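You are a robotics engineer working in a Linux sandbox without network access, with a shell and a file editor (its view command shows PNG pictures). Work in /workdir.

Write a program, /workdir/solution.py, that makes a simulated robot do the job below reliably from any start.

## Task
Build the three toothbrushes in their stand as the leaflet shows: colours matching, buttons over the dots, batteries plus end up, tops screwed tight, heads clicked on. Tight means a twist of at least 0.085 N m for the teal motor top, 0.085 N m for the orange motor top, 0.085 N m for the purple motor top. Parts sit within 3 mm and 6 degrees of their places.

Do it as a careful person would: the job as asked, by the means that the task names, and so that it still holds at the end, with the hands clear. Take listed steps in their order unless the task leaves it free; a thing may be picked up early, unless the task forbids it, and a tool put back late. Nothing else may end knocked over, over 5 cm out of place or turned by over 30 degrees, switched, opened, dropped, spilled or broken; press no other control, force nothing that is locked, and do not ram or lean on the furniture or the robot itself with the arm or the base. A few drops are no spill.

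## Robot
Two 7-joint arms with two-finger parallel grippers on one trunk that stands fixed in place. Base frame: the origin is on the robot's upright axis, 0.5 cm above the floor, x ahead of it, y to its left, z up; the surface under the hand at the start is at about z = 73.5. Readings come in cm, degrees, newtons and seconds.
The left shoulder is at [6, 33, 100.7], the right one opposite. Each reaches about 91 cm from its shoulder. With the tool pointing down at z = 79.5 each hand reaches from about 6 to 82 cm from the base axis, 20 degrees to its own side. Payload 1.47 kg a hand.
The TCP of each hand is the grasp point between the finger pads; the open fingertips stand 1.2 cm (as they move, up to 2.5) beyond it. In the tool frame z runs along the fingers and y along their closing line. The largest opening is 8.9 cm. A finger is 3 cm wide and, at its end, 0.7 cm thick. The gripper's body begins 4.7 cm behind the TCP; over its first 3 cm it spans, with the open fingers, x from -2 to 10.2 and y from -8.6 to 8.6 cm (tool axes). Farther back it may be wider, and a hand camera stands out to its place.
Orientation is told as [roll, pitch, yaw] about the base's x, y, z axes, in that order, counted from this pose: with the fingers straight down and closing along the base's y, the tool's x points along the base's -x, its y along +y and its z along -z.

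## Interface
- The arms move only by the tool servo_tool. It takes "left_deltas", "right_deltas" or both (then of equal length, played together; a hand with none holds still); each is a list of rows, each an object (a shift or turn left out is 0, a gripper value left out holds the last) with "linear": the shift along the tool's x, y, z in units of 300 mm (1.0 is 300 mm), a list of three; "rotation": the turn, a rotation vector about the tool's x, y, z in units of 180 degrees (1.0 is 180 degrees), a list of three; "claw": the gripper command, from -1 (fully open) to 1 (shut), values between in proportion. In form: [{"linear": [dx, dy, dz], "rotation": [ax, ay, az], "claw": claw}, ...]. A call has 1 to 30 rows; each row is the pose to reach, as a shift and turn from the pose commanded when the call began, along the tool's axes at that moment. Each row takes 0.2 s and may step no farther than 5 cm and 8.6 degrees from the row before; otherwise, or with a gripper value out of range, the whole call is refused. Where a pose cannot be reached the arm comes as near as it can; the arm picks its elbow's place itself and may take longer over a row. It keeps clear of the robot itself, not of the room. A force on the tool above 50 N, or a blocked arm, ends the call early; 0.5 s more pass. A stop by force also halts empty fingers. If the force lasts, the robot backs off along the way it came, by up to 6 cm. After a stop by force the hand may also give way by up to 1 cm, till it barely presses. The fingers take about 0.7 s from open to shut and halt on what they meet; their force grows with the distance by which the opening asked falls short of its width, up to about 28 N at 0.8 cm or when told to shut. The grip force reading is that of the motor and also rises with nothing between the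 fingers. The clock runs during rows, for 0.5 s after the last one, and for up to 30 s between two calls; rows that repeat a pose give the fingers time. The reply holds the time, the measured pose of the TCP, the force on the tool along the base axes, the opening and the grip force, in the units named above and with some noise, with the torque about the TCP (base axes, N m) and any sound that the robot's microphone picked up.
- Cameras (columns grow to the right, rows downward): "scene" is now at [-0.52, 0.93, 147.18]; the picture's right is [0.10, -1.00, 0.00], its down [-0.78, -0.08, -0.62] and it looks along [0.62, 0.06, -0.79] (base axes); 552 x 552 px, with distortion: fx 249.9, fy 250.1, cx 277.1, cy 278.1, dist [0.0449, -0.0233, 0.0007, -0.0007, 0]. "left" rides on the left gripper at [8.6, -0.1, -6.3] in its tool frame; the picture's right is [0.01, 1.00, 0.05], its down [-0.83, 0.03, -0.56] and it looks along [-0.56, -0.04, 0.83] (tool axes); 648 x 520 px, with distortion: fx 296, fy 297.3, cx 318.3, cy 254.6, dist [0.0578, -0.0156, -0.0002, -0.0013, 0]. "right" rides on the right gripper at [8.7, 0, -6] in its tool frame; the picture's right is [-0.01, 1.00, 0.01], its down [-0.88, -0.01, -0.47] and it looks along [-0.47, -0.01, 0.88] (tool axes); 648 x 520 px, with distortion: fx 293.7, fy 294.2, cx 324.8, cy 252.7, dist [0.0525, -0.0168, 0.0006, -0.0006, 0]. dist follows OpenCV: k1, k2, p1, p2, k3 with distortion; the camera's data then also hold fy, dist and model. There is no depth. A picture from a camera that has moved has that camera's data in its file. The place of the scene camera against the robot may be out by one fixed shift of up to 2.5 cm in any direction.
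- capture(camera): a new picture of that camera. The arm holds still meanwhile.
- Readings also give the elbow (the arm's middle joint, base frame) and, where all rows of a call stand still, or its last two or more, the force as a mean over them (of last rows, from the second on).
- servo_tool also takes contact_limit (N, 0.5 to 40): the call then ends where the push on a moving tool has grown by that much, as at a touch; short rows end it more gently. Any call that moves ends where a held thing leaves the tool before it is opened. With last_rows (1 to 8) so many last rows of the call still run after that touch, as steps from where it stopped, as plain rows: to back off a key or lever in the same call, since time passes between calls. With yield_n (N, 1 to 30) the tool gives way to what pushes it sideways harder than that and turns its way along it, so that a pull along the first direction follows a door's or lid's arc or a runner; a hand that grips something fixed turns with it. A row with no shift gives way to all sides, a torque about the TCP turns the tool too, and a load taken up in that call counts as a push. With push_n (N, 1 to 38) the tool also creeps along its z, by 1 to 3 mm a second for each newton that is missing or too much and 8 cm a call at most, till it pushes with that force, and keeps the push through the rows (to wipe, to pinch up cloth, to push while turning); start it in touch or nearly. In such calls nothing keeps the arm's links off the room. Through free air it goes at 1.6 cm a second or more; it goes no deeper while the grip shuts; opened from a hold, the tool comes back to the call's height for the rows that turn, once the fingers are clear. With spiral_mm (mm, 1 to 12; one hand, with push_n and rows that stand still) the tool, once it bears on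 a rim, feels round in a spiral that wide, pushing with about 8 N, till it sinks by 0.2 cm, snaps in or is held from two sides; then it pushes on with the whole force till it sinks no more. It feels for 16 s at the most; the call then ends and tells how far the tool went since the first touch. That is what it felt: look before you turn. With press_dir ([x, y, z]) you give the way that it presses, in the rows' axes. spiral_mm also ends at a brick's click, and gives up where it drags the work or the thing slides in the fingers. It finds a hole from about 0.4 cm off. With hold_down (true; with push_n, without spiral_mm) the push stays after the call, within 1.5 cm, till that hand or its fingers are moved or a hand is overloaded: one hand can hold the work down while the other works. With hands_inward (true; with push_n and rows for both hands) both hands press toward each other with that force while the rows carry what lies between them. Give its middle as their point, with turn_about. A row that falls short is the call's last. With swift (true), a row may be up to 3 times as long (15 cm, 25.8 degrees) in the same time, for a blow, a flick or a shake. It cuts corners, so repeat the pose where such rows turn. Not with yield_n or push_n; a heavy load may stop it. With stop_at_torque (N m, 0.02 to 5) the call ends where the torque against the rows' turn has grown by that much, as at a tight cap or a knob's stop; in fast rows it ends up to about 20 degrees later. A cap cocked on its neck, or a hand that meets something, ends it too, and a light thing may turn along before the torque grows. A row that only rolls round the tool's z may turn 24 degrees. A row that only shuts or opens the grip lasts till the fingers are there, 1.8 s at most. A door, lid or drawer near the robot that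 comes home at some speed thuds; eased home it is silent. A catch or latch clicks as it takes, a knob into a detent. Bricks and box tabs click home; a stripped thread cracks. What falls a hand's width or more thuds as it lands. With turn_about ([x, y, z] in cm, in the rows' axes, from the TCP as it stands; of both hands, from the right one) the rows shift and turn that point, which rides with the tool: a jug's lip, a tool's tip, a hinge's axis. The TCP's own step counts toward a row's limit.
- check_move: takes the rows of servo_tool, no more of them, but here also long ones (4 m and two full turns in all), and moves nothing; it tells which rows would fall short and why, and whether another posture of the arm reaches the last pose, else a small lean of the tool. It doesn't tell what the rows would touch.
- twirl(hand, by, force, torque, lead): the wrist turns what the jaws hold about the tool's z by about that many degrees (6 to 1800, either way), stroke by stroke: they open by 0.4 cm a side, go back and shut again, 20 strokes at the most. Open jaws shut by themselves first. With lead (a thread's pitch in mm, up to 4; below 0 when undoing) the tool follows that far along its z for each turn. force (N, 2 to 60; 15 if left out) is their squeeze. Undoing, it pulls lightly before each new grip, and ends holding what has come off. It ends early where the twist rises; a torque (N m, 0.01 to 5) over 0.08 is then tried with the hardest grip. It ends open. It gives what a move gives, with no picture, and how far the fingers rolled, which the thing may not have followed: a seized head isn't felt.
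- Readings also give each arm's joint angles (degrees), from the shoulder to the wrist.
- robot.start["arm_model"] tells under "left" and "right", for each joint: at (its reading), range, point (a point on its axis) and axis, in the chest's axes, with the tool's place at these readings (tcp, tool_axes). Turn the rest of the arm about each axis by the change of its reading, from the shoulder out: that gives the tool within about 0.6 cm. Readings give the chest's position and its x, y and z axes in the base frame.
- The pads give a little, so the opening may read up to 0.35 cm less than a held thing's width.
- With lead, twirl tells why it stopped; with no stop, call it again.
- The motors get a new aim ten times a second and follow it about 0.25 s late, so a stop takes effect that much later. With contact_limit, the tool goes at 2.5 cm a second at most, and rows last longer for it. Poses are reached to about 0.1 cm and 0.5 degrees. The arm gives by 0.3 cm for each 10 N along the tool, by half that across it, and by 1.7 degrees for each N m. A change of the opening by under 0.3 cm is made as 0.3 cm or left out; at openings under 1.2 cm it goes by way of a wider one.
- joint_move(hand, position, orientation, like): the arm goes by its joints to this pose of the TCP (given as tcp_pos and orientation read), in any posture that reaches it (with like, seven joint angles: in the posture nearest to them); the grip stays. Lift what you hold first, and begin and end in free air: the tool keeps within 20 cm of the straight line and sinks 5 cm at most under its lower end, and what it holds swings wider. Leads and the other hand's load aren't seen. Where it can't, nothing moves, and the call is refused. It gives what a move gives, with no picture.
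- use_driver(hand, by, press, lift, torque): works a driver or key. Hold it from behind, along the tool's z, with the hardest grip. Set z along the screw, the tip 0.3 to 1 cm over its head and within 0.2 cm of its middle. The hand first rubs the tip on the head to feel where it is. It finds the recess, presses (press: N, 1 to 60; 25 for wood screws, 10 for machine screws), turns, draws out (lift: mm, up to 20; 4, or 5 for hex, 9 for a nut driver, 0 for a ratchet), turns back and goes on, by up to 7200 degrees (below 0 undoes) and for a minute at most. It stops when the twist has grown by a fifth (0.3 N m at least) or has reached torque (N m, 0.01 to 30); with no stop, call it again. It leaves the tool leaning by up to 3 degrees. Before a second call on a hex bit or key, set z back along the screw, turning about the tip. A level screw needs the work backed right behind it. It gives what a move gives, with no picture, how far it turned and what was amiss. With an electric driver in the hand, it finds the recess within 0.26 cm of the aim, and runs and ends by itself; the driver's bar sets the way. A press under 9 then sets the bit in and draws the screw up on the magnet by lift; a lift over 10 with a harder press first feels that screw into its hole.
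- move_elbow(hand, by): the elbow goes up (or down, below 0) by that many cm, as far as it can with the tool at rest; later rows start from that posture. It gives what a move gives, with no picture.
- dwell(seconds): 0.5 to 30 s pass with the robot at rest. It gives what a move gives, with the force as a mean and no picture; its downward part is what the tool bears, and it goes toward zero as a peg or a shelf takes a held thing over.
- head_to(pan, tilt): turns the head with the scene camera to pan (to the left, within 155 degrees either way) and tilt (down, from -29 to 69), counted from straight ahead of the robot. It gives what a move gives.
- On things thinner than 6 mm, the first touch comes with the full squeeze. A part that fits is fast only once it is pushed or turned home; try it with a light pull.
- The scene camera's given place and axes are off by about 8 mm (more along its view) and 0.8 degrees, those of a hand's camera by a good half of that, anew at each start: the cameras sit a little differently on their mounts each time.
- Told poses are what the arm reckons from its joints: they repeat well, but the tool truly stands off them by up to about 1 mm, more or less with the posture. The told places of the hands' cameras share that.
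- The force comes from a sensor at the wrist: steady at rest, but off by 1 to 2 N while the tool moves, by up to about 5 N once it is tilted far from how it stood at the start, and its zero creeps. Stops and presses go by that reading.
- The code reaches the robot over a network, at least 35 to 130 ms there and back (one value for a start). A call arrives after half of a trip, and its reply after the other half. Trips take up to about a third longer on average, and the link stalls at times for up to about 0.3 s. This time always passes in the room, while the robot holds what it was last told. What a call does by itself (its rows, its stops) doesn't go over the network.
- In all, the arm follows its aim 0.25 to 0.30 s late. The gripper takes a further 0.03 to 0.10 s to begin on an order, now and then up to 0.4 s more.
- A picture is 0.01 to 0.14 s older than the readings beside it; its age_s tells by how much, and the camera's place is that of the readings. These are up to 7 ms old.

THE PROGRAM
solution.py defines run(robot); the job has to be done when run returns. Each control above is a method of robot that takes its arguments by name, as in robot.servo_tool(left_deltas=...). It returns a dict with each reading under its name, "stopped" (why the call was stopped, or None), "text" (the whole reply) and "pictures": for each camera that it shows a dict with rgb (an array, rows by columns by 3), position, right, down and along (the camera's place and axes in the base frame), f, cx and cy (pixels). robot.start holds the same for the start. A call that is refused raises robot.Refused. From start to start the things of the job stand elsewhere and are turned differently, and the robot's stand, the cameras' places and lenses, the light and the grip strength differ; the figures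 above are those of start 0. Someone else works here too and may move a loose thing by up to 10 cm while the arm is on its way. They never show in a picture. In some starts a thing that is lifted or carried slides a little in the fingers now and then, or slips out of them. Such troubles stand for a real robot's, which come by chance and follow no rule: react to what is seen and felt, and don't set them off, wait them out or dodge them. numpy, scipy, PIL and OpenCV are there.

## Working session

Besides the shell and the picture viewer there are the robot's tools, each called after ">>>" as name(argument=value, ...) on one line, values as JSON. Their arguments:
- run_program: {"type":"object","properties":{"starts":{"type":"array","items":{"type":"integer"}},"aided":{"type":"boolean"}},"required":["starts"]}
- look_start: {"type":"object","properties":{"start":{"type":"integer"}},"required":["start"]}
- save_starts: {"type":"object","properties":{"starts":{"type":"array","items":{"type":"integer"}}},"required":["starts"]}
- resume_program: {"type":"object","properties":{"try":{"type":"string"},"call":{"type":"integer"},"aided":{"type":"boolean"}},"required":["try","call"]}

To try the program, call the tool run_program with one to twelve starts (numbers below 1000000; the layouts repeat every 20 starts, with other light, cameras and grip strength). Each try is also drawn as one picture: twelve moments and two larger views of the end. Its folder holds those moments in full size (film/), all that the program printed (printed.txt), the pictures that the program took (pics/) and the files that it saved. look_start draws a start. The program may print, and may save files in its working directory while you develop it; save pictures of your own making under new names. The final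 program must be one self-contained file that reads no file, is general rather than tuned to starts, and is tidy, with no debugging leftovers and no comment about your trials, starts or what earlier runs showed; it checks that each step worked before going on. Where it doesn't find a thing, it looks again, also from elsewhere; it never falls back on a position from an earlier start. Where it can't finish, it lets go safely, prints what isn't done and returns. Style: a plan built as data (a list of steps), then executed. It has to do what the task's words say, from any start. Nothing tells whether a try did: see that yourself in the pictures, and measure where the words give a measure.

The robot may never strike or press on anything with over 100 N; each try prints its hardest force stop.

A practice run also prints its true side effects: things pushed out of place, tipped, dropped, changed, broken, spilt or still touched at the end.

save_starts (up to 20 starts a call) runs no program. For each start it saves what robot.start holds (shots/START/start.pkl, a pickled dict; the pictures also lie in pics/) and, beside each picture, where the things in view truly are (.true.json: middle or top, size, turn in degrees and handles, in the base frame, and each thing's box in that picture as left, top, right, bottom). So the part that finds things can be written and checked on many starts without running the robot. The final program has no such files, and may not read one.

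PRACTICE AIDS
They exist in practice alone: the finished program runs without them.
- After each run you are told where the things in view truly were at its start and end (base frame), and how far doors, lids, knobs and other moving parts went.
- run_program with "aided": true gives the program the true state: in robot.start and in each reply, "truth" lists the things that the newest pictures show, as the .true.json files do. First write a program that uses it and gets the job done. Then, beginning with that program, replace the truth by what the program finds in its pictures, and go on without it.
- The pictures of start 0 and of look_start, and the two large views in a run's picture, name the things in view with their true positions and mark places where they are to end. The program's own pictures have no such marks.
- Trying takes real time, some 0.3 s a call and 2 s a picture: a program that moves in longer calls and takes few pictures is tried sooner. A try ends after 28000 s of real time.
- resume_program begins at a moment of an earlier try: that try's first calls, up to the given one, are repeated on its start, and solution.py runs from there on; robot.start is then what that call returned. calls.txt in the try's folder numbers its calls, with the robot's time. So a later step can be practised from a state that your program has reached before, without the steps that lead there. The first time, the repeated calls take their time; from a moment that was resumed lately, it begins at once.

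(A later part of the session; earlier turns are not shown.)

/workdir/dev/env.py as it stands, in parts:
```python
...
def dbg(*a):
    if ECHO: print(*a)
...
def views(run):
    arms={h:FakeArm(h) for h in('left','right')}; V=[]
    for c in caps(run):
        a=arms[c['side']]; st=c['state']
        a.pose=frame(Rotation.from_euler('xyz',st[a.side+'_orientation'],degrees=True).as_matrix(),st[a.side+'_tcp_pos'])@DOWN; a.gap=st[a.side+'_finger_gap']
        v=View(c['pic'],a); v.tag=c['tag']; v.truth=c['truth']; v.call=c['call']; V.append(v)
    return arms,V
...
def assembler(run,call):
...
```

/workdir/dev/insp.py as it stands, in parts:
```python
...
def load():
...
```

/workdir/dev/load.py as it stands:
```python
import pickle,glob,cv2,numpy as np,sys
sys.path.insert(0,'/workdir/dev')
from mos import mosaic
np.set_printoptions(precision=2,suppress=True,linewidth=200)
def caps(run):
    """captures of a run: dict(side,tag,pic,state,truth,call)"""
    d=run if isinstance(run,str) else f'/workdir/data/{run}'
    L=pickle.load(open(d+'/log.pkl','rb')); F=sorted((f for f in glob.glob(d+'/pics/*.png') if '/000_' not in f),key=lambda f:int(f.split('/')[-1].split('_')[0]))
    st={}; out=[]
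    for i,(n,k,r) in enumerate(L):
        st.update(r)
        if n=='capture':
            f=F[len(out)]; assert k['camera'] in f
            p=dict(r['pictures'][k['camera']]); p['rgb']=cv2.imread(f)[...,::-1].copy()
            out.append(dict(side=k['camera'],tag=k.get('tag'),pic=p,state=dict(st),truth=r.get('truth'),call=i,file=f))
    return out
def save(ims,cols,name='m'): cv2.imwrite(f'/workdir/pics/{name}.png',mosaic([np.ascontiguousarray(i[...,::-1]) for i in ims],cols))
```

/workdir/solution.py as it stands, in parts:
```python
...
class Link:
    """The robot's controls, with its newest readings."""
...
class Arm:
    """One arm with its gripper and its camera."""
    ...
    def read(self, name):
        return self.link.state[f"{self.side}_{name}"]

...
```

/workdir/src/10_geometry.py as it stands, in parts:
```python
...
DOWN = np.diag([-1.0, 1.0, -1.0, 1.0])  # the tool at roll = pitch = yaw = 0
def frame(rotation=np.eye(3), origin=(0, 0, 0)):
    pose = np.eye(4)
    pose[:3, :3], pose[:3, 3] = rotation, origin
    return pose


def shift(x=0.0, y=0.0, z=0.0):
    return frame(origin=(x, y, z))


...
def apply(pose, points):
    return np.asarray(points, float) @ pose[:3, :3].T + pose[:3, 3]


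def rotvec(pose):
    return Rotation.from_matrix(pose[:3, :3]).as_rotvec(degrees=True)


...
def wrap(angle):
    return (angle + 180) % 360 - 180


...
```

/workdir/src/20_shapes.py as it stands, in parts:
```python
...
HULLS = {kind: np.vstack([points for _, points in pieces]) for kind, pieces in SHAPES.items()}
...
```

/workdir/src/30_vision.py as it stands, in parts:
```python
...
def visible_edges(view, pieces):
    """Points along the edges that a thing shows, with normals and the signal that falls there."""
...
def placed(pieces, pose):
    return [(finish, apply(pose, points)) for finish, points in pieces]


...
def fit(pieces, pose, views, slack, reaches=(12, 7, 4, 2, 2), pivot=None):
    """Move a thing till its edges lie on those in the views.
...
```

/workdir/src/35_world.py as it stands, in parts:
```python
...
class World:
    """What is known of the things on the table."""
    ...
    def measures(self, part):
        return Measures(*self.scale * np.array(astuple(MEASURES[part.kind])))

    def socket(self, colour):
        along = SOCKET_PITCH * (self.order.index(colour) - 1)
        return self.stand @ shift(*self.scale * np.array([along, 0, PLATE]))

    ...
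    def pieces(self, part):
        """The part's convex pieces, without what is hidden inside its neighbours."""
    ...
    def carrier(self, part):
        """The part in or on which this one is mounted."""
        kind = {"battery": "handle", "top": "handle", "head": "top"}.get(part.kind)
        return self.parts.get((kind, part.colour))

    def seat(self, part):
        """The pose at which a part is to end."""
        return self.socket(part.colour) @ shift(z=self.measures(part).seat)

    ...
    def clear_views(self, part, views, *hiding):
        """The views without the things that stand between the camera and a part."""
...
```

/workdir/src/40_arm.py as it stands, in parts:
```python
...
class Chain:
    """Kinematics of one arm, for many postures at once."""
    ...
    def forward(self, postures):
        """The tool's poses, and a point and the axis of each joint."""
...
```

```bash
cd /workdir && cat > dev/t3.py <<'E'
from env import *
import glob,re,ast
rows=[]
for d in sorted(glob.glob('/workdir/runs/023_start*')):
    L=pickle.load(open(d+'/log.pkl','rb')); ck=pickle.load(open(d+'/ck.pkl','rb'))
    for l in open(d+'/dbg.txt'):
        m=re.match(r'\[(\d+) \d+s\] == screw the (\w+)',l)
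        if m:
            _,dd,_=pickle.loads(ck[int(m[1])]); w=World(); dd.pop('parts'); w.__dict__.update(dd); col=m[2]; C=apply(w.socket(col),[0,0,1]); c0=int(m[1])
        m=re.match(r'\[(\d+) \d+s\] stroke (\w+) (-?\d+) (\d+)',l)
        if m:
            h=m[2]; lean=int(m[3]); idle=None
            def tw(r,S):
                R=Rotation.from_euler('xyz',r[h+'_orientation'],degrees=True).as_matrix()@DOWN[:3,:3]; p=np.array(r[h+'_tcp_pos'])
                T=r[h+'_ft_torque']+np.cross((p-C)/100,r[h+'_wrist_force'])
                if not S: return T[2]
                u=p-S*R[:,2]-C; return T@u/u[2]
            i=next(i for i in range(c0+1,c0+30) if L[i][0]=='dwell' and L[i-1][0]=='capture'); idle=[tw(L[i][2],S) for S in(0,15,16,17)]
        m=re.match(r'\[(\d+) \d+s\] turn (\S+) (\S+) \[.*?\] (.*)',l)
        if m:
            y=ast.literal_eval(m[4])
            if len(y)==3: rows.append((d[-2:],col,lean,float(m[2]),wrap(y[1][0]-y[2][0]),*[tw(L[int(m[1])][2],S)-i0 for S,i0 in zip((0,15,16,17),idle)]))
import itertools
for k,g in itertools.groupby(rows,lambda r:r[:3]):
    g=np.array([r[3:] for r in g]); base=np.median(g[:max(3,len(g)//3),1]); free=g[:,1]>=base-1
    print(k,'base',base,'free max',g[free,2:].max(0),'min',g[free,2:].min(0)[[0,2]],'end',g[-1,1:])
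E
./py t3.py
```

```text
('t0', 'purple', 0) base -16.0 free max [0.03 0.03 0.03 0.03] min [0.01 0.01] end [-26.    0.2   0.2   0.2   0.2]
('t0', 'orange', 0) base -14.0 free max [0.03 0.03 0.03 0.03] min [0.01 0.01] end [-26.    0.2   0.2   0.2   0.2]
('t0', 'teal', 0) base -14.0 free max [0.01 0.01 0.01 0.01] min [0.01 0.01] end [-26.     0.18   0.18   0.18   0.18]
('t1', 'teal', 0) base -15.0 free max [0.04 0.04 0.04 0.04] min [0.02 0.02] end [-26.     0.22   0.22   0.22   0.22]
('t1', 'orange', 0) base -15.0 free max [0.03 0.03 0.03 0.03] min [0.01 0.01] end [-25.     0.14   0.14   0.14   0.14]
('t1', 'purple', 0) base -15.0 free max [0.03 0.03 0.03 0.03] min [0.01 0.01] end [-26.     0.18   0.18   0.18   0.18]
('11', 'purple', 0) base -15.0 free max [0.03 0.03 0.03 0.03] min [0.01 0.01] end [-26.     0.16   0.16   0.16   0.16]
('11', 'orange', 0) base -15.0 free max [0.04 0.04 0.04 0.04] min [0.02 0.02] end [-26.     0.17   0.17   0.17   0.17]
('11', 'teal', 0) base -15.0 free max [0.04 0.04 0.04 0.04] min [0.01 0.01] end [-26.     0.22   0.22   0.22   0.22]
('14', 'teal', 15) base -15.0 free max [0.   0.01 0.01 0.01] min [-0.01 -0.  ] end [-27.     0.17   0.18   0.18   0.18]
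('14', 'orange', 0) base -15.0 free max [0.03 0.03 0.03 0.03] min [0.01 0.01] end [-26.     0.15   0.15   0.15   0.15]
('14', 'purple', 0) base -15.0 free max [0.03 0.03 0.03 0.03] min [0.01 0.01] end [-26.     0.16   0.16   0.16   0.16]
('19', 'purple', 30) base -14.0 free max [0.15 0.04 0.03 0.03] min [0.1  0.01] end [-15.     0.15   0.03   0.03   0.02]
('19', 'orange', 15) base -14.5 free max [0.03 0.03 0.03 0.03] min [-0.03 -0.01] end [-25.     0.14   0.14   0.14   0.14]
('19', 'teal', 0) base -15.0 free max [0.02 0.02 0.02 0.02] min [ 0. -0.] end [-27.     0.19   0.19   0.19   0.19]
('t2', 'teal', 0) base -15.0 free max [0.04 0.04 0.04 0.04] min [0.01 0.01] end [-25.     0.15   0.15   0.15   0.15]
('t2', 'orange', 0) base -14.0 free max [0.03 0.03 0.03 0.03] min [0. 0.] end [-26.     0.19   0.19   0.19   0.19]
('t2', 'purple', 0) base -13.0 free max [0.04 0.04 0.04 0.04] min [0.01 0.01] end [-25.     0.16   0.16   0.16   0.16]
('t3', 'purple', 0) base -16.0 free max [0.04 0.04 0.04 0.04] min [0.02 0.02] end [-26.     0.14   0.14   0.14   0.14]
('t3', 'orange', 0) base -13.5 free max [0.02 0.02 0.02 0.02] min [0.02 0.02] end [-26.     0.14   0.14   0.14   0.14]
('t3', 'teal', 0) base -14.0 free max [0.01 0.01 0.01 0.01] min [-0. -0.] end [-27.     0.16   0.16   0.16   0.16]
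('t4', 'teal', 0) base -14.0 free max [0.04 0.04 0.04 0.04] min [-0. -0.] end [-22.     0.17   0.17   0.17   0.17]
('t4', 'orange', 0) base -13.0 free max [0.05 0.05 0.05 0.05] min [0.02 0.02] end [-19.     0.14   0.14   0.14   0.14]
('t4', 'purple', 0) base -14.0 free max [0.07 0.07 0.07 0.07] min [0.02 0.02] end [-20.     0.14   0.14   0.14   0.14]
('t5', 'purple', 0) base -13.0 free max [0.02 0.02 0.02 0.02] min [0.01 0.01] end [-23.     0.14   0.14   0.14   0.14]
('t5', 'orange', 0) base -14.0 free max [0.04 0.04 0.04 0.04] min [0.02 0.02] end [-26.     0.25   0.25   0.25   0.25]
('t5', 'teal', 0) base -14.0 free max [0.02 0.02 0.02 0.02] min [0.01 0.01] end [-23.     0.15   0.15   0.15   0.15]
('t6', 'teal', 0) base -15.0 free max [0.02 0.02 0.02 0.02] min [0. 0.] end [-26.    0.2   0.2   0.2   0.2]
('t6', 'orange', 0) base -14.0 free max [0.03 0.03 0.03 0.03] min [0.02 0.02] end [-26.     0.16   0.16   0.16   0.16]
('t6', 'purple', 0) base -14.0 free max [0.02 0.02 0.02 0.02] min [0.02 0.02] end [-26.     0.17   0.17   0.17   0.17]
('t8', 'purple', 0) base -15.0 free max [0.02 0.02 0.02 0.02] min [0.02 0.02] end [-27.     0.18   0.18   0.18   0.18]
('t8', 'orange', 0) base -15.0 free max [0.02 0.02 0.02 0.02] min [0.02 0.02] end [-25.     0.15   0.15   0.15   0.15]
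('t8', 'teal', 0) base -14.0 free max [0.03 0.03 0.03 0.03] min [0.01 0.01] end [-26.     0.19   0.19   0.19   0.19]
('t9', 'teal', 0) base -14.0 free max [0.03 0.03 0.03 0.03] min [0.01 0.01] end [-26.    0.2   0.2   0.2   0.2]
('t9', 'orange', 0) base -15.0 free max [0.05 0.05 0.05 0.05] min [0.02 0.02] end [-25.     0.17   0.17   0.17   0.17]
('t9', 'purple', 0) base -14.0 free max [0.02 0.02 0.02 0.02] min [0.01 0.01] end [-26.     0.19   0.19   0.19   0.19]
```

```bash
cd /workdir && awk '/screw the orange/,/turn the button of the orange/' runs/023_start4/dbg.txt | cut -c1-140 | grep -v STOP; awk '/screw the purple/,/turn the button of the purple/' runs/023_start4/dbg.txt | cut -c1-140 | grep -v STOP | tail -14;  awk '/screw the teal/,/turn the button of the teal/' runs/023_start5/dbg.txt | cut -c1-140 | grep -v STOP | tail -14; awk '/screw the teal/,/turn the button of the teal/' runs/023_start6/dbg.txt | cut -c1-140 | grep -v STOP | tail -14
```

```text
[600 1010s] == screw the orange brush's top tight cpu 133
[600 1010s] stroke right 0 120 0.00
[605 1019s] there orange brush's top False 0.76 ERR[ 0.08  0.11 -0.27] tilt 0.0/0
[608 1024s] gap orange brush's top 2.66 2.72 27.80 [0.3, 0.6, 0.7]
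[611 1034s] turn 122.60 0.02 [1.7, -1.4, 1.0] [(56.0, 86.7, 0), (88.0, 80.3, 0), (101.0, 76.6, 0)]
[617 1047s] turn 122.30 0.02 [-0.2, -2.1, 1.3] [(-66.0, 86.6, 0), (88.0, 80.3, 0), (101.0, 76.6, 0)]
[623 1061s] turn 122.50 0.02 [1.1, -1.1, 0.7] [(173.0, 86.6, 1), (88.0, 80.3, 0), (101.0, 76.6, 0)]
[629 1076s] turn 122.40 0.03 [0.9, -2.2, 1.2] [(53.0, 86.5, 1), (89.0, 80.3, 1), (101.0, 76.6, 0)]
[635 1090s] turn 122.40 0.03 [0.2, -0.1, 1.0] [(-69.0, 86.4, 0), (88.0, 80.3, 0), (101.0, 76.6, 0)]
[640 1098s] turn 2.30 0.02 [0.2, 0.0, 0.6] [(-70.0, 86.4, 1), (89.0, 80.4, 1), (101.0, 76.6, 0)]
[643 1102s] turn 20.60 0.02 [0.0, 0.3, 0.8] [(-88.0, 86.4, 1), (88.0, 80.4, 1), (101.0, 76.6, 0)]
[646 1105s] turn 26.40 0.05 [-0.2, 0.3, 0.9] [(-94.0, 86.4, 1), (87.0, 80.4, 1), (101.0, 76.6, 0)]
[648 1107s] turn 28.50 0.07 [-0.4, 0.2, 0.7] [(-96.0, 86.4, 1), (85.0, 80.4, 1), (101.0, 76.6, 0)]
[650 1109s] turn 30.90 0.07 [0.0, 0.1, 0.5] [(-98.0, 86.4, 1), (85.0, 80.4, 1), (101.0, 76.6, 0)]
[652 1111s] turn 33.30 0.09 [0.1, 0.1, 0.1] [(-100.0, 86.4, 1), (84.0, 80.4, 1), (101.0, 76.6, 0)]
[654 1113s] turn 35.90 0.09 [-0.2, 0.1, 0.5] [(-103.0, 86.4, 1), (83.0, 80.4, 1), (101.0, 76.6, 0)]
[656 1115s] turn 38.40 0.11 [0.2, 0.3, 0.8] [(-105.0, 86.4, 1), (83.0, 80.4, 1), (101.0, 76.6, 0)]
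[658 1117s] turn 40.70 0.12 [-0.1, -0.4, 0.6] [(-108.0, 86.4, 0), (82.0, 80.3, 0), (101.0, 76.6, 0)]
[660 1119s] turn 43.10 0.14 [-0.4, -0.1, 0.4] [(-110.0, 86.4, 1), (82.0, 80.3, 1), (101.0, 76.6, 0)]
[661 1125s] back 27.10 0.14 [(-83.0, 86.4, 1), (109.0, 80.4, 1), (101.0, 76.6, 0)]
[663 1128s] == turn the button of the orange brush's handle over its dot cpu 134
[769 1314s] turn 4.70 0.05 [0.5, 0.7, 0.6] [(-139.0, 86.4, 0), (86.0, 80.3, 0), (101.0, 76.6, 0)]
[771 1316s] turn 7.30 0.06 [0.2, 0.5, 0.5] [(-141.0, 86.4, 0), (86.0, 80.3, 0), (101.0, 76.6, 0)]
[773 1318s] turn 9.80 0.07 [0.1, 0.4, 0.5] [(-144.0, 86.4, 0), (86.0, 80.3, 0), (101.0, 76.6, 0)]
[775 1320s] turn 12.40 0.06 [0.2, 0.0, 0.3] [(-146.0, 86.4, 0), (85.0, 80.3, 0), (101.0, 76.6, 0)]
[777 1322s] turn 15.00 0.08 [0.5, 0.4, 0.4] [(-149.0, 86.4, 0), (85.0, 80.3, 0), (101.0, 76.6, 0)]
[779 1324s] turn 17.40 0.08 [0.3, 0.6, 0.7] [(-151.0, 86.4, 0), (84.0, 80.3, 0), (101.0, 76.6, 0)]
[781 1326s] turn 19.80 0.09 [0.0, 0.5, 0.8] [(-154.0, 86.4, 0), (84.0, 80.3, 0), (101.0, 76.6, 0)]
[783 1328s] turn 22.20 0.10 [0.6, 0.3, 0.9] [(-156.0, 86.4, 0), (83.0, 80.3, 0), (101.0, 76.6, 0)]
[785 1330s] turn 24.60 0.12 [0.5, 0.6, 0.2] [(-158.0, 86.4, 0), (83.0, 80.3, 0), (101.0, 76.6, 0)]
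[787 1333s] turn 27.00 0.13 [-0.1, 0.8, 0.3] [(-161.0, 86.4, 0), (82.0, 80.3, 0), (101.0, 76.6, 0)]
[789 1335s] turn 29.40 0.14 [0.2, 0.7, 0.3] [(-163.0, 86.4, 0), (82.0, 80.3, 0), (101.0, 76.6, 0)]
[791 1337s] turn 31.80 0.14 [0.3, 0.8, 0.5] [(-166.0, 86.4, 0), (81.0, 80.3, 0), (101.0, 76.6, 0)]
[792 1343s] back 27.00 0.14 [(-139.0, 86.4, 0), (108.0, 80.3, 0), (101.0, 76.6, 0)]
[794 1346s] == turn the button of the purple brush's handle over its dot cpu 148
[581 1084s] turn 102.60 0.05 [-0.7, -0.2, 0.5] [(66.0, 84.4, 0), (-68.0, 78.5, 0), (-52.0, 74.9, 0)]
[583 1086s] turn 105.10 0.07 [-0.7, -0.1, 0.4] [(63.0, 84.4, 0), (-69.0, 78.5, 0), (-52.0, 74.9, 0)]
[585 1088s] turn 107.50 0.07 [-0.5, -0.3, 0.5] [(61.0, 84.4, 0), (-70.0, 78.5, 0), (-52.0, 74.9, 0)]
[587 1091s] turn 109.90 0.08 [-0.7, -0.4, 0.4] [(58.0, 84.4, 0), (-70.0, 78.5, 0), (-52.0, 74.9, 0)]
[589 1093s] turn 112.40 0.09 [-0.5, -0.1, 0.5] [(56.0, 84.4, 0), (-71.0, 78.5, 0), (-52.0, 74.9, 0)]
[591 1095s] turn 114.90 0.10 [-0.6, -0.2, 0.4] [(54.0, 84.4, 0), (-71.0, 78.5, 0), (-52.0, 74.9, 0)]
[593 1097s] turn 117.30 0.11 [-0.7, -0.2, 0.3] [(52.0, 84.3, 0), (-72.0, 78.5, 0), (-52.0, 74.9, 0)]
[598 1105s] turn 2.40 0.07 [-0.7, 0.4, 0.5] [(54.0, 84.4, 0), (-70.0, 78.5, 0), (-52.0, 74.9, 0)]
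[600 1108s] turn 4.80 0.09 [-0.8, 0.0, 0.4] [(51.0, 84.4, 0), (-71.0, 78.5, 0), (-52.0, 74.9, 0)]
[602 1110s] turn 7.50 0.10 [-0.9, 0.1, 0.3] [(49.0, 84.4, 0), (-71.0, 78.5, 0), (-52.0, 74.9, 0)]
[604 1112s] turn 9.70 0.12 [-0.7, -0.1, 0.4] [(46.0, 84.3, 0), (-72.0, 78.5, 0), (-52.0, 74.9, 0)]
[606 1114s] turn 12.00 0.15 [-0.5, 0.8, 0.5] [(44.0, 84.4, 0), (-75.0, 78.5, 0), (-52.0, 74.9, 0)]
[607 1121s] back 27.00 0.15 [(71.0, 84.4, 0), (-48.0, 78.5, 0), (-52.0, 74.9, 0)]
[609 1124s] == turn the button of the teal brush's handle over its dot cpu 126
[338 566s] turn 152.20 0.01 [0.0, -0.7, -0.2] [(73.0, 85.0, 0), (89.0, 79.3, 0), (104.0, 75.8, 0)]
[344 585s] turn 152.40 0.01 [-0.2, -0.6, 0.3] [(-79.0, 84.9, 0), (89.0, 79.3, 0), (104.0, 75.8, 0)]
[350 598s] turn 95.40 0.02 [0.0, -0.9, 0.2] [(-174.0, 84.9, 0), (88.0, 79.3, 0), (104.0, 75.8, 0)]
[353 602s] turn 101.50 0.00 [0.3, -0.7, 0.2] [(179.0, 84.9, 0), (89.0, 79.3, 0), (104.0, 75.8, 0)]
[356 604s] turn 106.50 0.02 [-0.1, -0.8, 0.4] [(174.0, 84.9, 0), (88.0, 79.3, 0), (104.0, 75.8, 0)]
[359 607s] turn 110.70 0.04 [0.3, -0.9, 0.2] [(170.0, 84.9, 0), (87.0, 79.3, 0), (104.0, 75.8, 0)]
[361 610s] turn 113.00 0.05 [-0.1, -0.7, 0.0] [(168.0, 84.9, 0), (85.0, 79.3, 0), (104.0, 75.8, 0)]
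[363 612s] turn 115.30 0.07 [0.2, -1.0, -0.3] [(166.0, 84.9, 0), (84.0, 79.3, 0), (104.0, 75.8, 0)]
[365 614s] turn 117.90 0.10 [0.0, -1.0, 0.0] [(163.0, 84.9, 0), (82.0, 79.3, 0), (104.0, 75.8, 0)]
[367 616s] turn 120.10 0.10 [-0.1, -0.9, 0.0] [(161.0, 84.9, 0), (80.0, 79.3, 0), (104.0, 75.8, 0)]
[369 618s] turn 122.50 0.13 [0.4, -1.0, 0.2] [(159.0, 84.9, 0), (79.0, 79.3, 0), (104.0, 75.8, 0)]
[371 620s] turn 124.80 0.20 [0.1, -1.1, 0.1] [(158.0, 84.9, 0), (78.0, 79.3, 0), (104.0, 75.8, 0)]
[372 626s] back 27.00 0.20 [(-175.0, 84.9, 0), (104.0, 79.3, 0), (104.0, 75.8, 0)]
[374 629s] == turn the button of the teal brush's handle over its dot cpu 95
```

```bash
cd /workdir && cat > dev/t4.py <<'E'
from env import *
import glob,re
def desc(ch,a,b):
    T=ch.forward(np.linspace(a,b,21))[0]; tr=T[:,:3,3]
    bulge=norm(tr-np.linspace(tr[0],tr[-1],21),axis=1).max(); sag=tr[[0,-1],2].min()-tr[:,2].min()
    g=T[:,2,:3]; ang=lambda u,v:np.degrees(np.arccos(np.clip(u@v,-1,1)))
    tot=ang(g[0],g[-1]); 
    return np.array([bulge,sag,tot,max(ang(x,g[0]) for x in g),max(ang(x,g[0])+ang(x,g[-1])-tot for x in g),max(min(ang(x,g[0]),ang(x,g[-1])) for x in g),norm(rotvec(inv(T[0])@T[-1])),norm(tr[-1]-tr[0])])
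ok=[]
for d in sorted(glob.glob('/workdir/runs/02[1-3]_start*')):
    try: A,w,L=assembler(d.split('/')[-1]+'',200) if 0 else (None,None,pickle.load(open(d+'/log.pkl','rb')))
    except Exception as e: continue
    st=dict(L[0][2]); chest=frame(np.transpose(st["chest axes"]), st["chest position"])
    if 'arm_model' not in st: continue
    ch={h:Chain(st['arm_model'][h],chest) for h in('left','right')}
    ref={int(m[1]):np.array(m[2].split(),float) for l in open(d+'/dbg.txt') if (m:=re.match(r'\[(\d+).*REFUSED.*\[(.*)\]',l))}
    for i,(n,k,r) in enumerate(L):
        if n=='joint_move' and st[k['hand']+'_grip_force']>10 and st[k['hand']+'_finger_gap']>.5:
            h=k['hand']; ok.append(desc(ch[h],np.array(st[h+'_joint angles']),np.array(k['like'])))
        st.update(r)
        if i in ref:
            h=max(('left','right'),key=lambda h:st[h+'_grip_force']*(st[h+'_finger_gap']>.5)); a=np.array(st[h+'_joint angles'])
            print(d[-10:],i,h,a,ref[i]-a,desc(ch[h],a,ref[i]),st[h+'_tcp_pos'],ch[h].forward(ref[i][None])[0][0,:3,3])
ok=np.array(ok); print(len(ok),np.sort(ok,0)[-6:])
E
./py t4.py
```

```text
023_start0 301 right [  1.8  -3.8   0.1 139.1  49.1  24.7 103. ] [ 20.8   16.76  -1.51  -3.89 -13.88 -35.76 -55.11] [ 1.71  0.   57.71 57.71  2.38 29.78 85.82 11.89] [55.22, -28.78, 91.63] [ 61.51 -19.04  89.01]
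023_start1 434 right [ 31.   20.1   3.7 120.2 -47.9  -1.6 -33.5] [ -4.69  17.28  -1.05  -8.23  -0.85 -38.84  57.24] [ 1.17  0.01 63.76 63.76  1.3  31.53 69.4   5.44] [54.11, 7.8, 89.97] [55.69 12.82 91.17]
023_start2 281 left [ 55.2  43.5  10.3  91.9  86.6 -33.8 -23.8] [ 21.28   6.94   2.27  -4.7   18.1  -34.73 -24.14] [ 1.3   0.1  33.28 33.28  0.1  16.19 33.3  19.14] [52.6, -17.13, 86.79] [ 33.52 -16.    85.97]
023_start3 505 right [ 11.4 -30.6   1.7 160.  -43.4  47.6 -79.3] [ -3.66  25.78  -0.88  -4.83  -8.56 -54.02  43.87] [ 1.85  0.   50.14 50.14  1.64 24.64 51.86 18.96] [39.35, -34.74, 91.46] [ 47.99 -18.48  86.95]
023_start6 509 right [ 64.2  41.   -3.   87.  -45.  102.2  92.7] [ 22.19   8.88  -2.02  -6.79 -11.12  11.07  44.88] [ 0.73  0.   49.75 49.75  0.1  24.3  50.57 15.67] [43.81, -1.6, 89.33] [33.26  9.71 91.82]
023_start6 547 right [ 64.8  39.7  -1.4  85.3 -36.6  90.6  71.4] [ 22.78 -12.4   -1.82  32.13 -34.99  -7.78  73.43] [ 0.93  0.   63.51 63.51  1.05 31.03 64.61  9.94] [41.48, 5.11, 86.35] [32.64  9.   88.5 ]
023_start6 584 right [ 44.5  16.1  -1.4  99.1 -11.2  97.5  89.1] [ 38.83  16.86  -2.47 -14.71 -36.71   8.23  41.94] [ 2.58  0.04 59.64 59.64  0.96 29.34 62.11 19.92] [39.1, -8.74, 95.44] [33.05  9.91 98.69]
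737 [[  5.13   0.77  68.39  68.39  27.94  37.77 173.77  39.93]
 [  5.46   0.82  71.52  71.52  28.53  39.64 173.79  41.59]
 [  5.83   0.86  76.71  76.71  37.84  40.81 174.37  42.08]
 [  6.77   0.93  98.37  98.37  38.13  54.77 177.95  42.74]
 [  7.01   1.78  98.37  98.37  47.75  57.7  179.47  45.74]
 [  8.6    3.01  98.45  98.45  59.3   60.23 179.73  62.82]]
```

```bash
cd /workdir && cat build.sh; mkexp(){ cat src/[0-4]*.py | grep -v '#D$' > solution.py; cat >> solution.py <<E

def run(robot):
    np.set_printoptions(precision=1,suppress=True)
    link=Link(robot)
    if 'arm_model' not in link.state:
        link.state['arm_model']=$(./py - <<P
import pickle;print(pickle.load(open('/workdir/runs/023_start6/log.pkl','rb'))[0][2]['arm_model'])
P
)
    for side in('left','right'):
        arm=Arm(link,side,World())
        if arm.read('grip_force')>10 and arm.gap>.5: break
    G={64:[86.39,49.88,-5.02,80.21,-56.12,113.27,137.58],2:[22.6,12.96,-1.41,135.21,35.22,-11.06,47.89],55:[76.48,50.44,12.57,87.2,104.7,-68.53,-47.94]}
    a=arm.posture; b=np.array(G[round(a[0])])
    def go(p,like=True):
        tool=arm.chain.forward(p[None])[0][0]
        ang=Rotation.from_matrix((tool@DOWN)[:3,:3]).as_euler('xyz',degrees=True)
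        try:
            r=link('joint_move',hand=side,position=tool[:3,3].tolist(),orientation=ang.tolist(),**({'like':p.tolist()} if like else {}))
            print('ok',r['t'],arm.posture,p,r['stopped']); return True
        except Setback as e: print('no',str(e)[20:]); return False
    f0=0
    for _ in range(5):
        for f in (1,.9,.75,.5,.25,.1):
            g=f0+(1-f0)*f; print(round(f0,2),round(g,2),end=' ')
            if go(a+(b-a)*g): f0=g; break
        else: break
        if f0==1: break
    print('back',end=' '); go(a)
    print('again',end=' '); go(b)
    print('nolike',end=' '); go(b,False)
E
}; mkexp; cp solution.py exp/refuse.py
```

```text
#!/bin/bash
# build.sh final | dev [run call steps]
cd /workdir
if [ "$1" = final ]; then cat src/*.py | grep -v '#D$' > solution.py
else cat src/*.py dev/harness.py > solution.py
  if [ -n "$2" ]; then python3 -c "
import pickle; print('_RESUME=%r; _STEPS=%s'%(pickle.load(open('runs/$2/ck.pkl','rb'))[$3].hex(),'${4:-99}'))" >> solution.py; fi
fi
python3 -m py_compile solution.py && wc -l solution.py; rm -rf __pycache__
```

>>> resume_program(try="023_start0", call=301)

```text
start 0: the program ran to its end; ended at 529 s after 8 calls; force stops 0; side effects: tb top purple is still touched; picture: runs/024_start0/film.png
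truly, at the start (base frame, cm): toothbrush stand middle [58.6, 8.7, 75.3], turned -81.0 degrees; teal toothbrush handle middle [43.6, 8.9, 77.1], turned 4.0 degrees; toothbrush battery middle [61.6, 34.9, 76.0], turned -151.0 degrees; orange toothbrush handle middle [68.9, 23.9, 77.1], turned -70.0 degrees; toothbrush battery middle [67.5, 42.7, 76.0], turned 0.0 degrees; purple toothbrush handle middle [37.8, 19.2, 77.1], turned 69.0 degrees; toothbrush battery middle [70.6, 6.8, 76.0], turned -31.0 degrees; teal motor top middle [75.4, -26.8, 74.6], turned 76.0 degrees; teal brush head middle [63.1, -15.0, 78.0], turned -80.0 degrees; orange motor top middle [70.0, 16.1, 74.7], turned 131.0 degrees; orange brush head middle [63.4, -10.0, 78.0], turned -90.0 degrees; purple motor top middle [55.6, -28.7, 74.7], turned -143.0 degrees; purple brush head middle [65.0, -21.3, 78.0], turned -99.0 degrees; battery block middle [54.0, 34.7, 74.4], turned -73.0 degrees; peg block middle [63.9, -15.7, 74.7], turned -85.0 degrees
truly, at the end (base frame, cm): toothbrush stand middle [58.6, 8.7, 75.3], turned -81.0 degrees; teal toothbrush handle middle [58.0, 16.0, 78.7], turned -80.0 degrees; toothbrush battery middle [60.1, 1.5, 81.0], turned -151.0 degrees; orange toothbrush handle middle [59.0, 8.7, 78.7], turned -82.0 degrees; toothbrush battery middle [59.0, 8.7, 81.0], turned -15.0 degrees; purple toothbrush handle middle [60.1, 1.5, 78.7], turned -80.0 degrees; teal motor top middle [75.4, -26.8, 74.6], turned 76.0 degrees; teal brush head middle [63.1, -15.0, 78.0], turned -80.0 degrees; orange motor top middle [70.0, 16.1, 74.7], turned 131.0 degrees; orange brush head middle [63.4, -10.0, 78.0], turned -90.0 degrees; purple motor top middle [63.0, -19.6, 87.7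], turned 161.0 degrees; purple brush head middle [65.0, -21.3, 78.0], turned -99.0 degrees; peg block middle [63.9, -15.7, 74.7], turned -85.0 degrees; battery block middle [54.0, 34.7, 74.4], turned -73.0 degrees
0 1 no ed: it found no way there; nothing moved
0 0.9 no ed: it found no way there; nothing moved
0 0.75 no ed: it found no way there; nothing moved
0 0.5 ok 525.7 [  6.7   4.6   4.7 137.4  40.5   6.4  76.9] [ 12.2   4.6  -0.7 137.2  42.2   6.8  75.4] None
0.5 1.0 ok 527.2 [ 24.2  13.   -3.3 135.4  33.  -10.9  50. ] [ 22.6  13.   -1.4 135.2  35.2 -11.1  47.9] None
back no ed: it found no way there; nothing moved
again ok 528.0 [ 24.1  13.   -3.3 135.4  33.1 -10.8  50.1] [ 22.6  13.   -1.4 135.2  35.2 -11.1  47.9] None
nolike ok 528.8 [ 24.1  13.   -3.3 135.4  33.1 -10.8  50.1] [ 22.6  13.   -1.4 135.2  35.2 -11.1  47.9] None
```

```bash
cd /workdir && ./dg 023_start14 430 520 190; echo; ./dg 023_start4 385 480 190
```

```text
[431 704s] lowered orange top [ 0.13 -0.04  0.01] [0.1, 0.0, 0.2] ERR[0.13 0.16 0.08] tilt 98.3/99
[441 720s] confirm orange top 2 0.95 moved [0.11 0.21 0.01] [-0.    0.    1.69] ERR[0.11 0.13 0.08] tilt 98.3/99
[441 720s] route orange top [(0.6, 'left', 75, True, array([ 67.48, -15.03]))]
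[448 731s] there orange top False 0.93 ERR[0.11 0.13 0.08] tilt 98.3/99
[450 736s] gap orange top 2.44 2.48 27.60 [-1.6, -0.7, 0.5]
[452 736s] gripped ERR[ 0.09 -0.04  0.06] tilt 98.2/98
[459 746s] hold orange top [0.52 0.52 0.  ] [0. 0. 0.] 0.00 before ERR[-0.13  0.01 -0.12] tilt 0.2/1 after ERR[-0.13  0.01 -0.12] tilt 0.2/1
[459 746s] there orange handle False 0.64 ERR[0.08 0.17 0.1 ] yaw 1.2 tilt 0.0/0
[461 752s] lowered orange top [ 0.04 -0.01  0.86] [-2.0, -1.3, 1.5] ERR[-0.08 -0.04 -0.11] tilt 0.2/1
[462 754s] NUDGE orange top [ 0.02 -0.1   0.79] [-2.5, -1.2, 9.1]
[463 771s] SPIRAL orange top [ 0.22 -0.06  0.81] [-2.5, -1.3, 8.4]
[463 771s] SETBACK the orange top did not go down to its place
[484 798s] hold orange top [0.35 0.35 0.  ] [0. 0. 0.] 0.00 before ERR[-0.07  0.04  0.01] tilt 98.4/99 after ERR[-0.07  0.04  0.01] tilt 98.4/99
[486 805s] lowered orange top [ 0.01  0.04 -0.02] [-1.0, -1.0, 0.3] ERR[-0.09  0.04  0.02] tilt 98.4/99
[496 820s] confirm orange top 2 0.94 moved [ 0.21  0.26 -0.01] [ 0.  -0.  -1.1] ERR[-0.13  0.13  0.03] tilt 98.3/99
[496 820s] route orange top [(0.6, 'right', 75, True, array([ 67.44, -15.19]))]
[503 832s] there orange top False 0.90 ERR[-0.13  0.13  0.03] tilt 98.3/99
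[505 836s] gap orange top 2.48 2.48 28.20 [0.5, 0.0, -0.3]
[507 837s] gripped ERR[-0.01  0.1   0.05] tilt 98.5/99
[514 846s] hold orange top [0.3  0.32 1.21] [0. 0. 0.] 0.00 before ERR[-0.04  0.07  0.07] tilt 0.1/0 after ERR[-0.04  0.07  0.07] tilt 0.1/0
[514 846s] there orange handle False 0.75 ERR[-0.06  0.01  0.1 ] yaw -1.7 tilt 0.0/0
[516 853s] lowered orange top [-0.02  0.08  0.36] [0.5, 0.6, 0.7] ERR[0.02 0.19 0.1 ] tilt 0.1/1

[389 636s] confirm purple battery 2 0.86 moved [ 0.01 -0.07 -0.11] [ 0.03 -0.04 -1.12] ERR[-0.   -0.01 -0.12] tilt 0.0/0
[389 636s] inspect purple battery [-0.07  0.   -0.11] [  -0.01   -0.05 -106.12]
[389 636s] == set the teal top on cpu 104
[397 651s] confirm teal top 2 0.95 moved [ 0.06  0.05 -0.02] [-0.   -0.   -0.74] ERR[0.13 0.13 0.01] tilt 98.3/99
[397 651s] route teal top [(0.5, 'right', 65, True, array([ 48.62, -12.32]))]
[402 657s] there teal top False 0.95 ERR[0.13 0.13 0.01] tilt 98.3/99
[404 661s] gap teal top 2.66 2.72 28.70 [0.7, 0.4, 1.0]
[406 662s] gripped ERR[ 0.2   0.06 -0.01] tilt 98.2/98
[415 672s] hold teal top [0.46 0.46 0.  ] [0. 0. 0.] 0.00 before ERR[ 0.21 -0.17 -0.2 ] tilt 0.3/1 after ERR[ 0.21 -0.17 -0.2 ] tilt 0.3/1
[415 672s] there teal handle False 0.60 ERR[0.02 0.08 0.07] yaw 0.4 tilt 0.0/0
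[417 679s] lowered teal top [0.04 0.01 0.89] [0.2, 0.5, 1.6] ERR[ 0.16 -0.11 -0.24] tilt 0.2/1
[418 681s] NUDGE teal top [0.04 0.01 0.82] [0.3, -0.3, 10.3]
[419 698s] SPIRAL teal top [ 0.11 -0.3   0.87] [0.4, 1.2, 8.2]
[419 698s] SETBACK the teal top did not go down to its place
[436 718s] SLID teal top [0.29 0.44 4.93] [-0.32  0.   -0.03] -1.00 before ERR[ 0.39 -0.1   0.09] tilt 0.2/1 after ERR[ 0.28 -0.1  -0.19] tilt 0.8/1
[438 725s] lowered teal top [ 0.03  0.05 -0.15] [0.9, 0.6, 1.9] ERR[ 0.23 -0.06 -0.14] tilt 0.1/0
[448 741s] confirm teal top 2 0.94 moved [-0.06  0.06 -0.04] [0.   0.   3.11] ERR[ 0.14 -0.04 -0.03] tilt 0.0/0
[448 741s] route teal top [(0.2, 'left', 0, True, array([ 48.62, -12.46]))]
[455 755s] there teal top False 0.68 ERR[ 0.14 -0.04 -0.03] tilt 0.0/0
[457 760s] gap teal top 2.66 2.72 27.60 [0.5, 0.1, -0.7]
[459 761s] gripped ERR[ 0.06 -0.12 -0.01] tilt 0.2/0
[464 767s] hold teal top [0.87 0.87 0.  ] [0. 0. 0.] 0.00 before ERR[ 0.1  -0.16 -0.04] tilt 0.1/0 after ERR[ 0.1  -0.16 -0.04] tilt 0.1/0
[464 767s] there teal handle False 0.84 ERR[ 0.12 -0.06  0.07] yaw -1.7 tilt 0.0/0
[466 775s] lowered teal top [-0.02  0.    0.35] [0.1, 0.1, -0.4] ERR[ 0.1  -0.16 -0.09] tilt 0.1/0
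[475 788s] confirm teal top 2 0.78 moved [-0.07 -0.01  0.16] [ 0.07 -0.01 -3.01] ERR[ 0.06  0.07 -0.28] tilt 0.1/0
[475 788s] inspect teal top [0.01 0.07 0.16] [   0.06   -0.07 -123.01]
[475 788s] == screw the teal top tight cpu 118
[475 788s] stroke left 0 150 0.00
[479 793s] there teal top False 0.86 ERR[ 0.13  0.08 -0.28] tilt 0.0/0
```

```bash
cd /workdir && cat > dev/t5.py <<'E'
from env import *
import glob,re
R=[]
N={'handle':'{} toothbrush handle','top':'{} motor top'}
for d in sorted(glob.glob('/workdir/runs/023_start*')):
    arms,V=views(d); V={v.call:v for v in V}; ck=pickle.load(open(d+'/ck.pkl','rb'))
    LL=open(d+'/dbg.txt').read().splitlines()
    for a,b,c in zip(LL,LL[1:],LL[2:]):
        m=re.match(r"\[(\d+) \d+s\] (?:hold|SLID) (\w+) brush's (\w+) .*after ERR\[(.*?)\]",a)
        if not(m and '] there' in b): continue
        call=int(m[1]); words,dd,mm=pickle.loads(ck[max(k for k in ck if k<=call)]); w=World(); P=dd.pop('parts'); w.__dict__.update(dd)
        for k,p in w.parts.items(): p.__dict__.update(P[k])
        arms['left'].mount,arms['right'].mount=mm
        part=w.parts[m[3],m[2]]; part.pose=None; part.mounted=False; car=w.carrier(part); v=V[call]
        t=[t for t in v.truth if t['name']==N[car.kind].format(car.colour)]
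        if not t: continue
        true=np.array(t[0]['centre']); herr=np.array(m[4].split(),float)
        load=apply(shift(z=w.measures(part).sunk+2)@w.seat(part),w.scale*HULLS[part.kind])
        cv=w.clear_views(car,[v],load)
        out=[(w.seat(part)[:3,3]-true-herr)[:2]]
        for sl in([.1,.1,.1,0,0,2],[.05,.05,.05,0,0,2],[.03,.03,.03,0,0,2],[.05,.05,.02,0,0,2]):
            Q=fit(w.pieces(car),car.pose,cv,np.array(sl),(7,4,2,2))
            out.append((Q[:3,3]-true-herr)[:2])
        lean=np.degrees(np.arccos(-v.tool[2,2]))
        R.append((part.kind,lean,norm(out,axis=1)))
        if norm(out,axis=1).max()>.2: print(d[-3:],call,part,round(lean),norm(out,axis=1),out[0],out[2],len(visible_edges(cv[0],placed(w.pieces(car),car.pose))[0]),c[-200:].split('[')[2][:18])
for k in('battery','top','head'):
    X=np.array([r[2] for r in R if r[0]==k]); print(k,len(X),np.sqrt((X**2).mean(0)).round(3).tolist(),X.max(0))
E
./py t5.py
```

```text
rt1 207 teal brush's battery 0 [0.23 0.09 0.13 0.21 0.13] [-0.22 -0.05] [-0.12 -0.05] 96  0.02 -0.05  0.43]
rt1 695 teal brush's head 0 [0.21 0.16 0.18 0.2  0.18] [-0.02 -0.21] [ 0.   -0.18] 71  0.06 -0.06  1.12]
t14 459 orange brush's top 75 [0.26 0.06 0.14 0.26 0.14] [0.21 0.16] [0.12 0.07] 103  0.04 -0.01  0.86]
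rt4 308 teal brush's battery 0 [0.21 0.38 0.31 0.23 0.32] [-0.01  0.21] [-0.03  0.31] 118  0.03 -0.03  0.4 ]
rt4 415 teal brush's top 65 [0.31 0.21 0.3  0.31 0.31] [-0.19  0.25] [-0.2   0.23] 62 0.04 0.01 0.89] 
rt4 464 teal brush's top 0 [0.24 0.3  0.29 0.27 0.29] [0.02 0.24] [-0.    0.29] 140 -0.02  0.    0.35]
rt4 586 orange brush's top 45 [0.26 0.19 0.21 0.22 0.23] [ 0.23 -0.13] [ 0.21 -0.05] 174 -0.03 -0.04  0.75]
battery 36 [0.097, 0.102, 0.092, 0.087, 0.092] [0.23 0.38 0.31 0.23 0.32]
top 38 [0.122, 0.101, 0.106, 0.112, 0.108] [0.31 0.3  0.3  0.31 0.31]
head 36 [0.104, 0.095, 0.096, 0.099, 0.097] [0.21 0.18 0.19 0.2  0.19]
```

```bash
cd /workdir && cat > dev/moves.py <<'E'
import pickle,glob,sys,numpy as np
for d in sorted(glob.glob(f'/workdir/runs/{sys.argv[1]}_start*')):
    try: L=pickle.load(open(d+'/log.pkl','rb'))
    except Exception: continue
    last={}; st={}; near={}
    for i,(n,k,r) in enumerate(L):
        st.update(r)
        for h in('left','right'):
            if st[h+'_grip_force']>10 and st[h+'_finger_gap']>.5:
                for nm,(c,j) in last.items():
                    if np.linalg.norm(np.array(st[h+'_tcp_pos'])-c)<6 and 'stand' not in nm and 'block' not in nm: near[nm]=1
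        for t in r.get('truth') or []:
            nm=t['name']; c=np.array(t['centre'])
            if 'battery' in nm and 'block' not in nm: continue
            if nm in last and nm not in near and np.linalg.norm(c-last[nm][0])>.25: print(d[-11:],nm,last[nm],'->',c,i,round(st['t']))
            last[nm]=(c,i)
E
./py moves.py '0[12]?'; grep -c "" runs/023_start*/dbg.txt | head -0; grep -hE "confirm .* 0\.[0-5][0-9] moved" runs/023_start*/dbg.txt | cut -c1-150
```

```text
[670 1069s] confirm purple brush's handle 2 0.59 moved [-0.   -0.02  0.02] [0.   0.11 4.4 ] ERR[-0.06  0.01  0.03] yaw -0.3 tilt 0.1/0
[92 143s] confirm teal brush's handle 3 0.02 moved [-0.35 -0.52  0.  ] [0.   0.   1.73] ERR[4.1  0.14 2.64] yaw -125.4 tilt 0.0/90
[101 160s] confirm teal brush's handle 3 0.50 moved [ 0.18 -0.05  0.03] [0.   0.   0.36] ERR[-1.38  0.01  0.02] yaw -90.9 tilt 90.0/90
[970 1619s] confirm purple brush's handle 2 0.57 moved [ 0.01  0.05 -0.  ] [-0.08  0.02  0.86] ERR[ 0.17 -0.09  0.04] yaw -0.0 tilt 0.1/0
[833 1553s] confirm orange brush's handle 2 0.55 moved [-0.06 -0.03  0.03] [-0.02  0.06  0.05] ERR[-0.   -0.05  0.04] yaw -0.1 tilt 0.1/0
[872 1421s] confirm orange brush's handle 2 0.57 moved [0.03 0.04 0.08] [ 0.   0.1 -2.7] ERR[-0.    0.12 -0.04] yaw 0.4 tilt 0.1/0
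[789 1442s] confirm orange brush's handle 2 0.54 moved [-0.    0.01  0.03] [-0.06 -0.    0.71] ERR[-0.   -0.05  0.11] yaw 1.0 tilt 0.1/0Traceback (most recent call last):
  File "/workdir/dev/moves.py", line 6, in <module>
    for i,(n,k,r) in enumerate(L):
          ^^^^^^^
ValueError: too many values to unpack (expected 3)
```

```bash
cd /workdir && sed -i 's/    last={}; st={}; near={}/    if len(L[0])!=3: continue\n    last={}; st={}; near={}/' dev/moves.py; ./py moves.py '0[12]?'; grep -l "3 0.02 moved" runs/023*/dbg.txt; ./dg 023_start3 70 150 170
```

```text
runs/023_start4/dbg.txt
[78 94s] calibrated True [5, 5] 12 0.94 ERR[ 0.02  0.01 -0.  ] yaw -0.1 scale 0.943
[78 94s] == find the parts cpu 4
[78 94s] == stand the purple handle in its socket cpu 25
[88 133s] confirm purple handle 3 0.81 moved [-0.03  0.04 -0.05] [0.   0.   3.02] ERR[ 0.05 -0.01  0.08] yaw 179.9 tilt 0.0/0
[88 133s] front purple handle True ERR[ 0.05 -0.01  0.07] yaw -0.0 tilt 0.0/0
[88 133s] route purple handle [(1.6, 'left', 0, True, array([60.27, -9.94]))]
[92 138s] there purple handle False 0.94 ERR[ 0.05 -0.01  0.07] yaw -0.0 tilt 0.0/0
[94 143s] gap purple handle 2.36 2.31 27.80 [0.2, -0.1, -0.1]
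[96 144s] gripped ERR[-0.07 -0.07  0.07] yaw 0.1 tilt 0.1/0
[103 155s] hold purple handle [0.68 0.73 1.16] [0. 0. 0.] 0.00 before ERR[-0.    0.03  0.03] yaw -0.2 tilt 0.1/0 after ERR[-0.    0.03  0.03] yaw -0.2 tilt 0.1/0
[105 162s] lowered purple handle [ 0.01  0.02 -0.01] [-0.9, 0.4, 1.7] ERR[ 0.04 -0.01 -0.02] yaw -0.2 tilt 0.1/0
[114 176s] confirm purple handle 2 0.84 moved [ 0.04  0.08 -0.1 ] [ 0.18 -0.06  0.22] ERR[ 0.07 -0.01 -0.1 ] yaw 0.1 tilt 0.2/0
[114 176s] front purple handle True ERR[ 0.07 -0.01 -0.1 ] yaw 0.3 tilt 0.2/0
[114 176s] inspect purple handle [ 0.02  0.09 -0.1 ] [ 0.18 -0.01  0.42]
[114 176s] == stand the orange handle in its socket cpu 33
[123 193s] confirm orange handle 3 0.91 moved [-0.06 -0.   -0.03] [ 0.   0.  -0.4] ERR[0.02 0.04 0.07] yaw -167.1 tilt 0.0/0
[123 193s] front orange handle True ERR[0.02 0.04 0.06] yaw 0.8 tilt 0.0/0
[123 193s] route orange handle [(0.5, 'left', 0, True, array([53.37, -8.25]))]
[127 197s] there orange handle False 0.88 ERR[0.02 0.04 0.06] yaw 0.8 tilt 0.0/0
[129 202s] gap orange handle 2.36 2.31 27.90 [0.1, -0.3, 0.0]
[131 203s] gripped ERR[ 0.04 -0.03  0.1 ] yaw 0.7 tilt 0.1/0
[138 212s] hold orange handle [0.73 0.75 0.83] [0. 0. 0.] 0.00 before ERR[-0.05 -0.05  0.01] yaw 1.1 tilt 0.1/0 after ERR[-0.05 -0.05  0.01] yaw 1.1 tilt 0.1/0
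[140 217s] lowered orange handle [ 0.03 -0.02  1.62] [0.1, -0.2, -0.5] ERR[-0.02 -0.05  0.01] yaw 1.1 tilt 0.1/0
[141 219s] NUDGE orange handle [ 0.04 -0.03  1.65] [-3.9, 3.7, 9.1]
[142 222s] STOP servo_tool stopped in row 8 (left hand): it sank and bears again, or is held from two sides; the commanded pose is now the measured one
[142 222s] SPIRAL orange handle [-0.11  0.1   0.04] [-0.1, -0.1, 0.8]Traceback (most recent call last):
  File "/workdir/dev/moves.py", line 5, in <module>
    if len(L[0])!=3: continue
           ~^^^
IndexError: list index out of range
```

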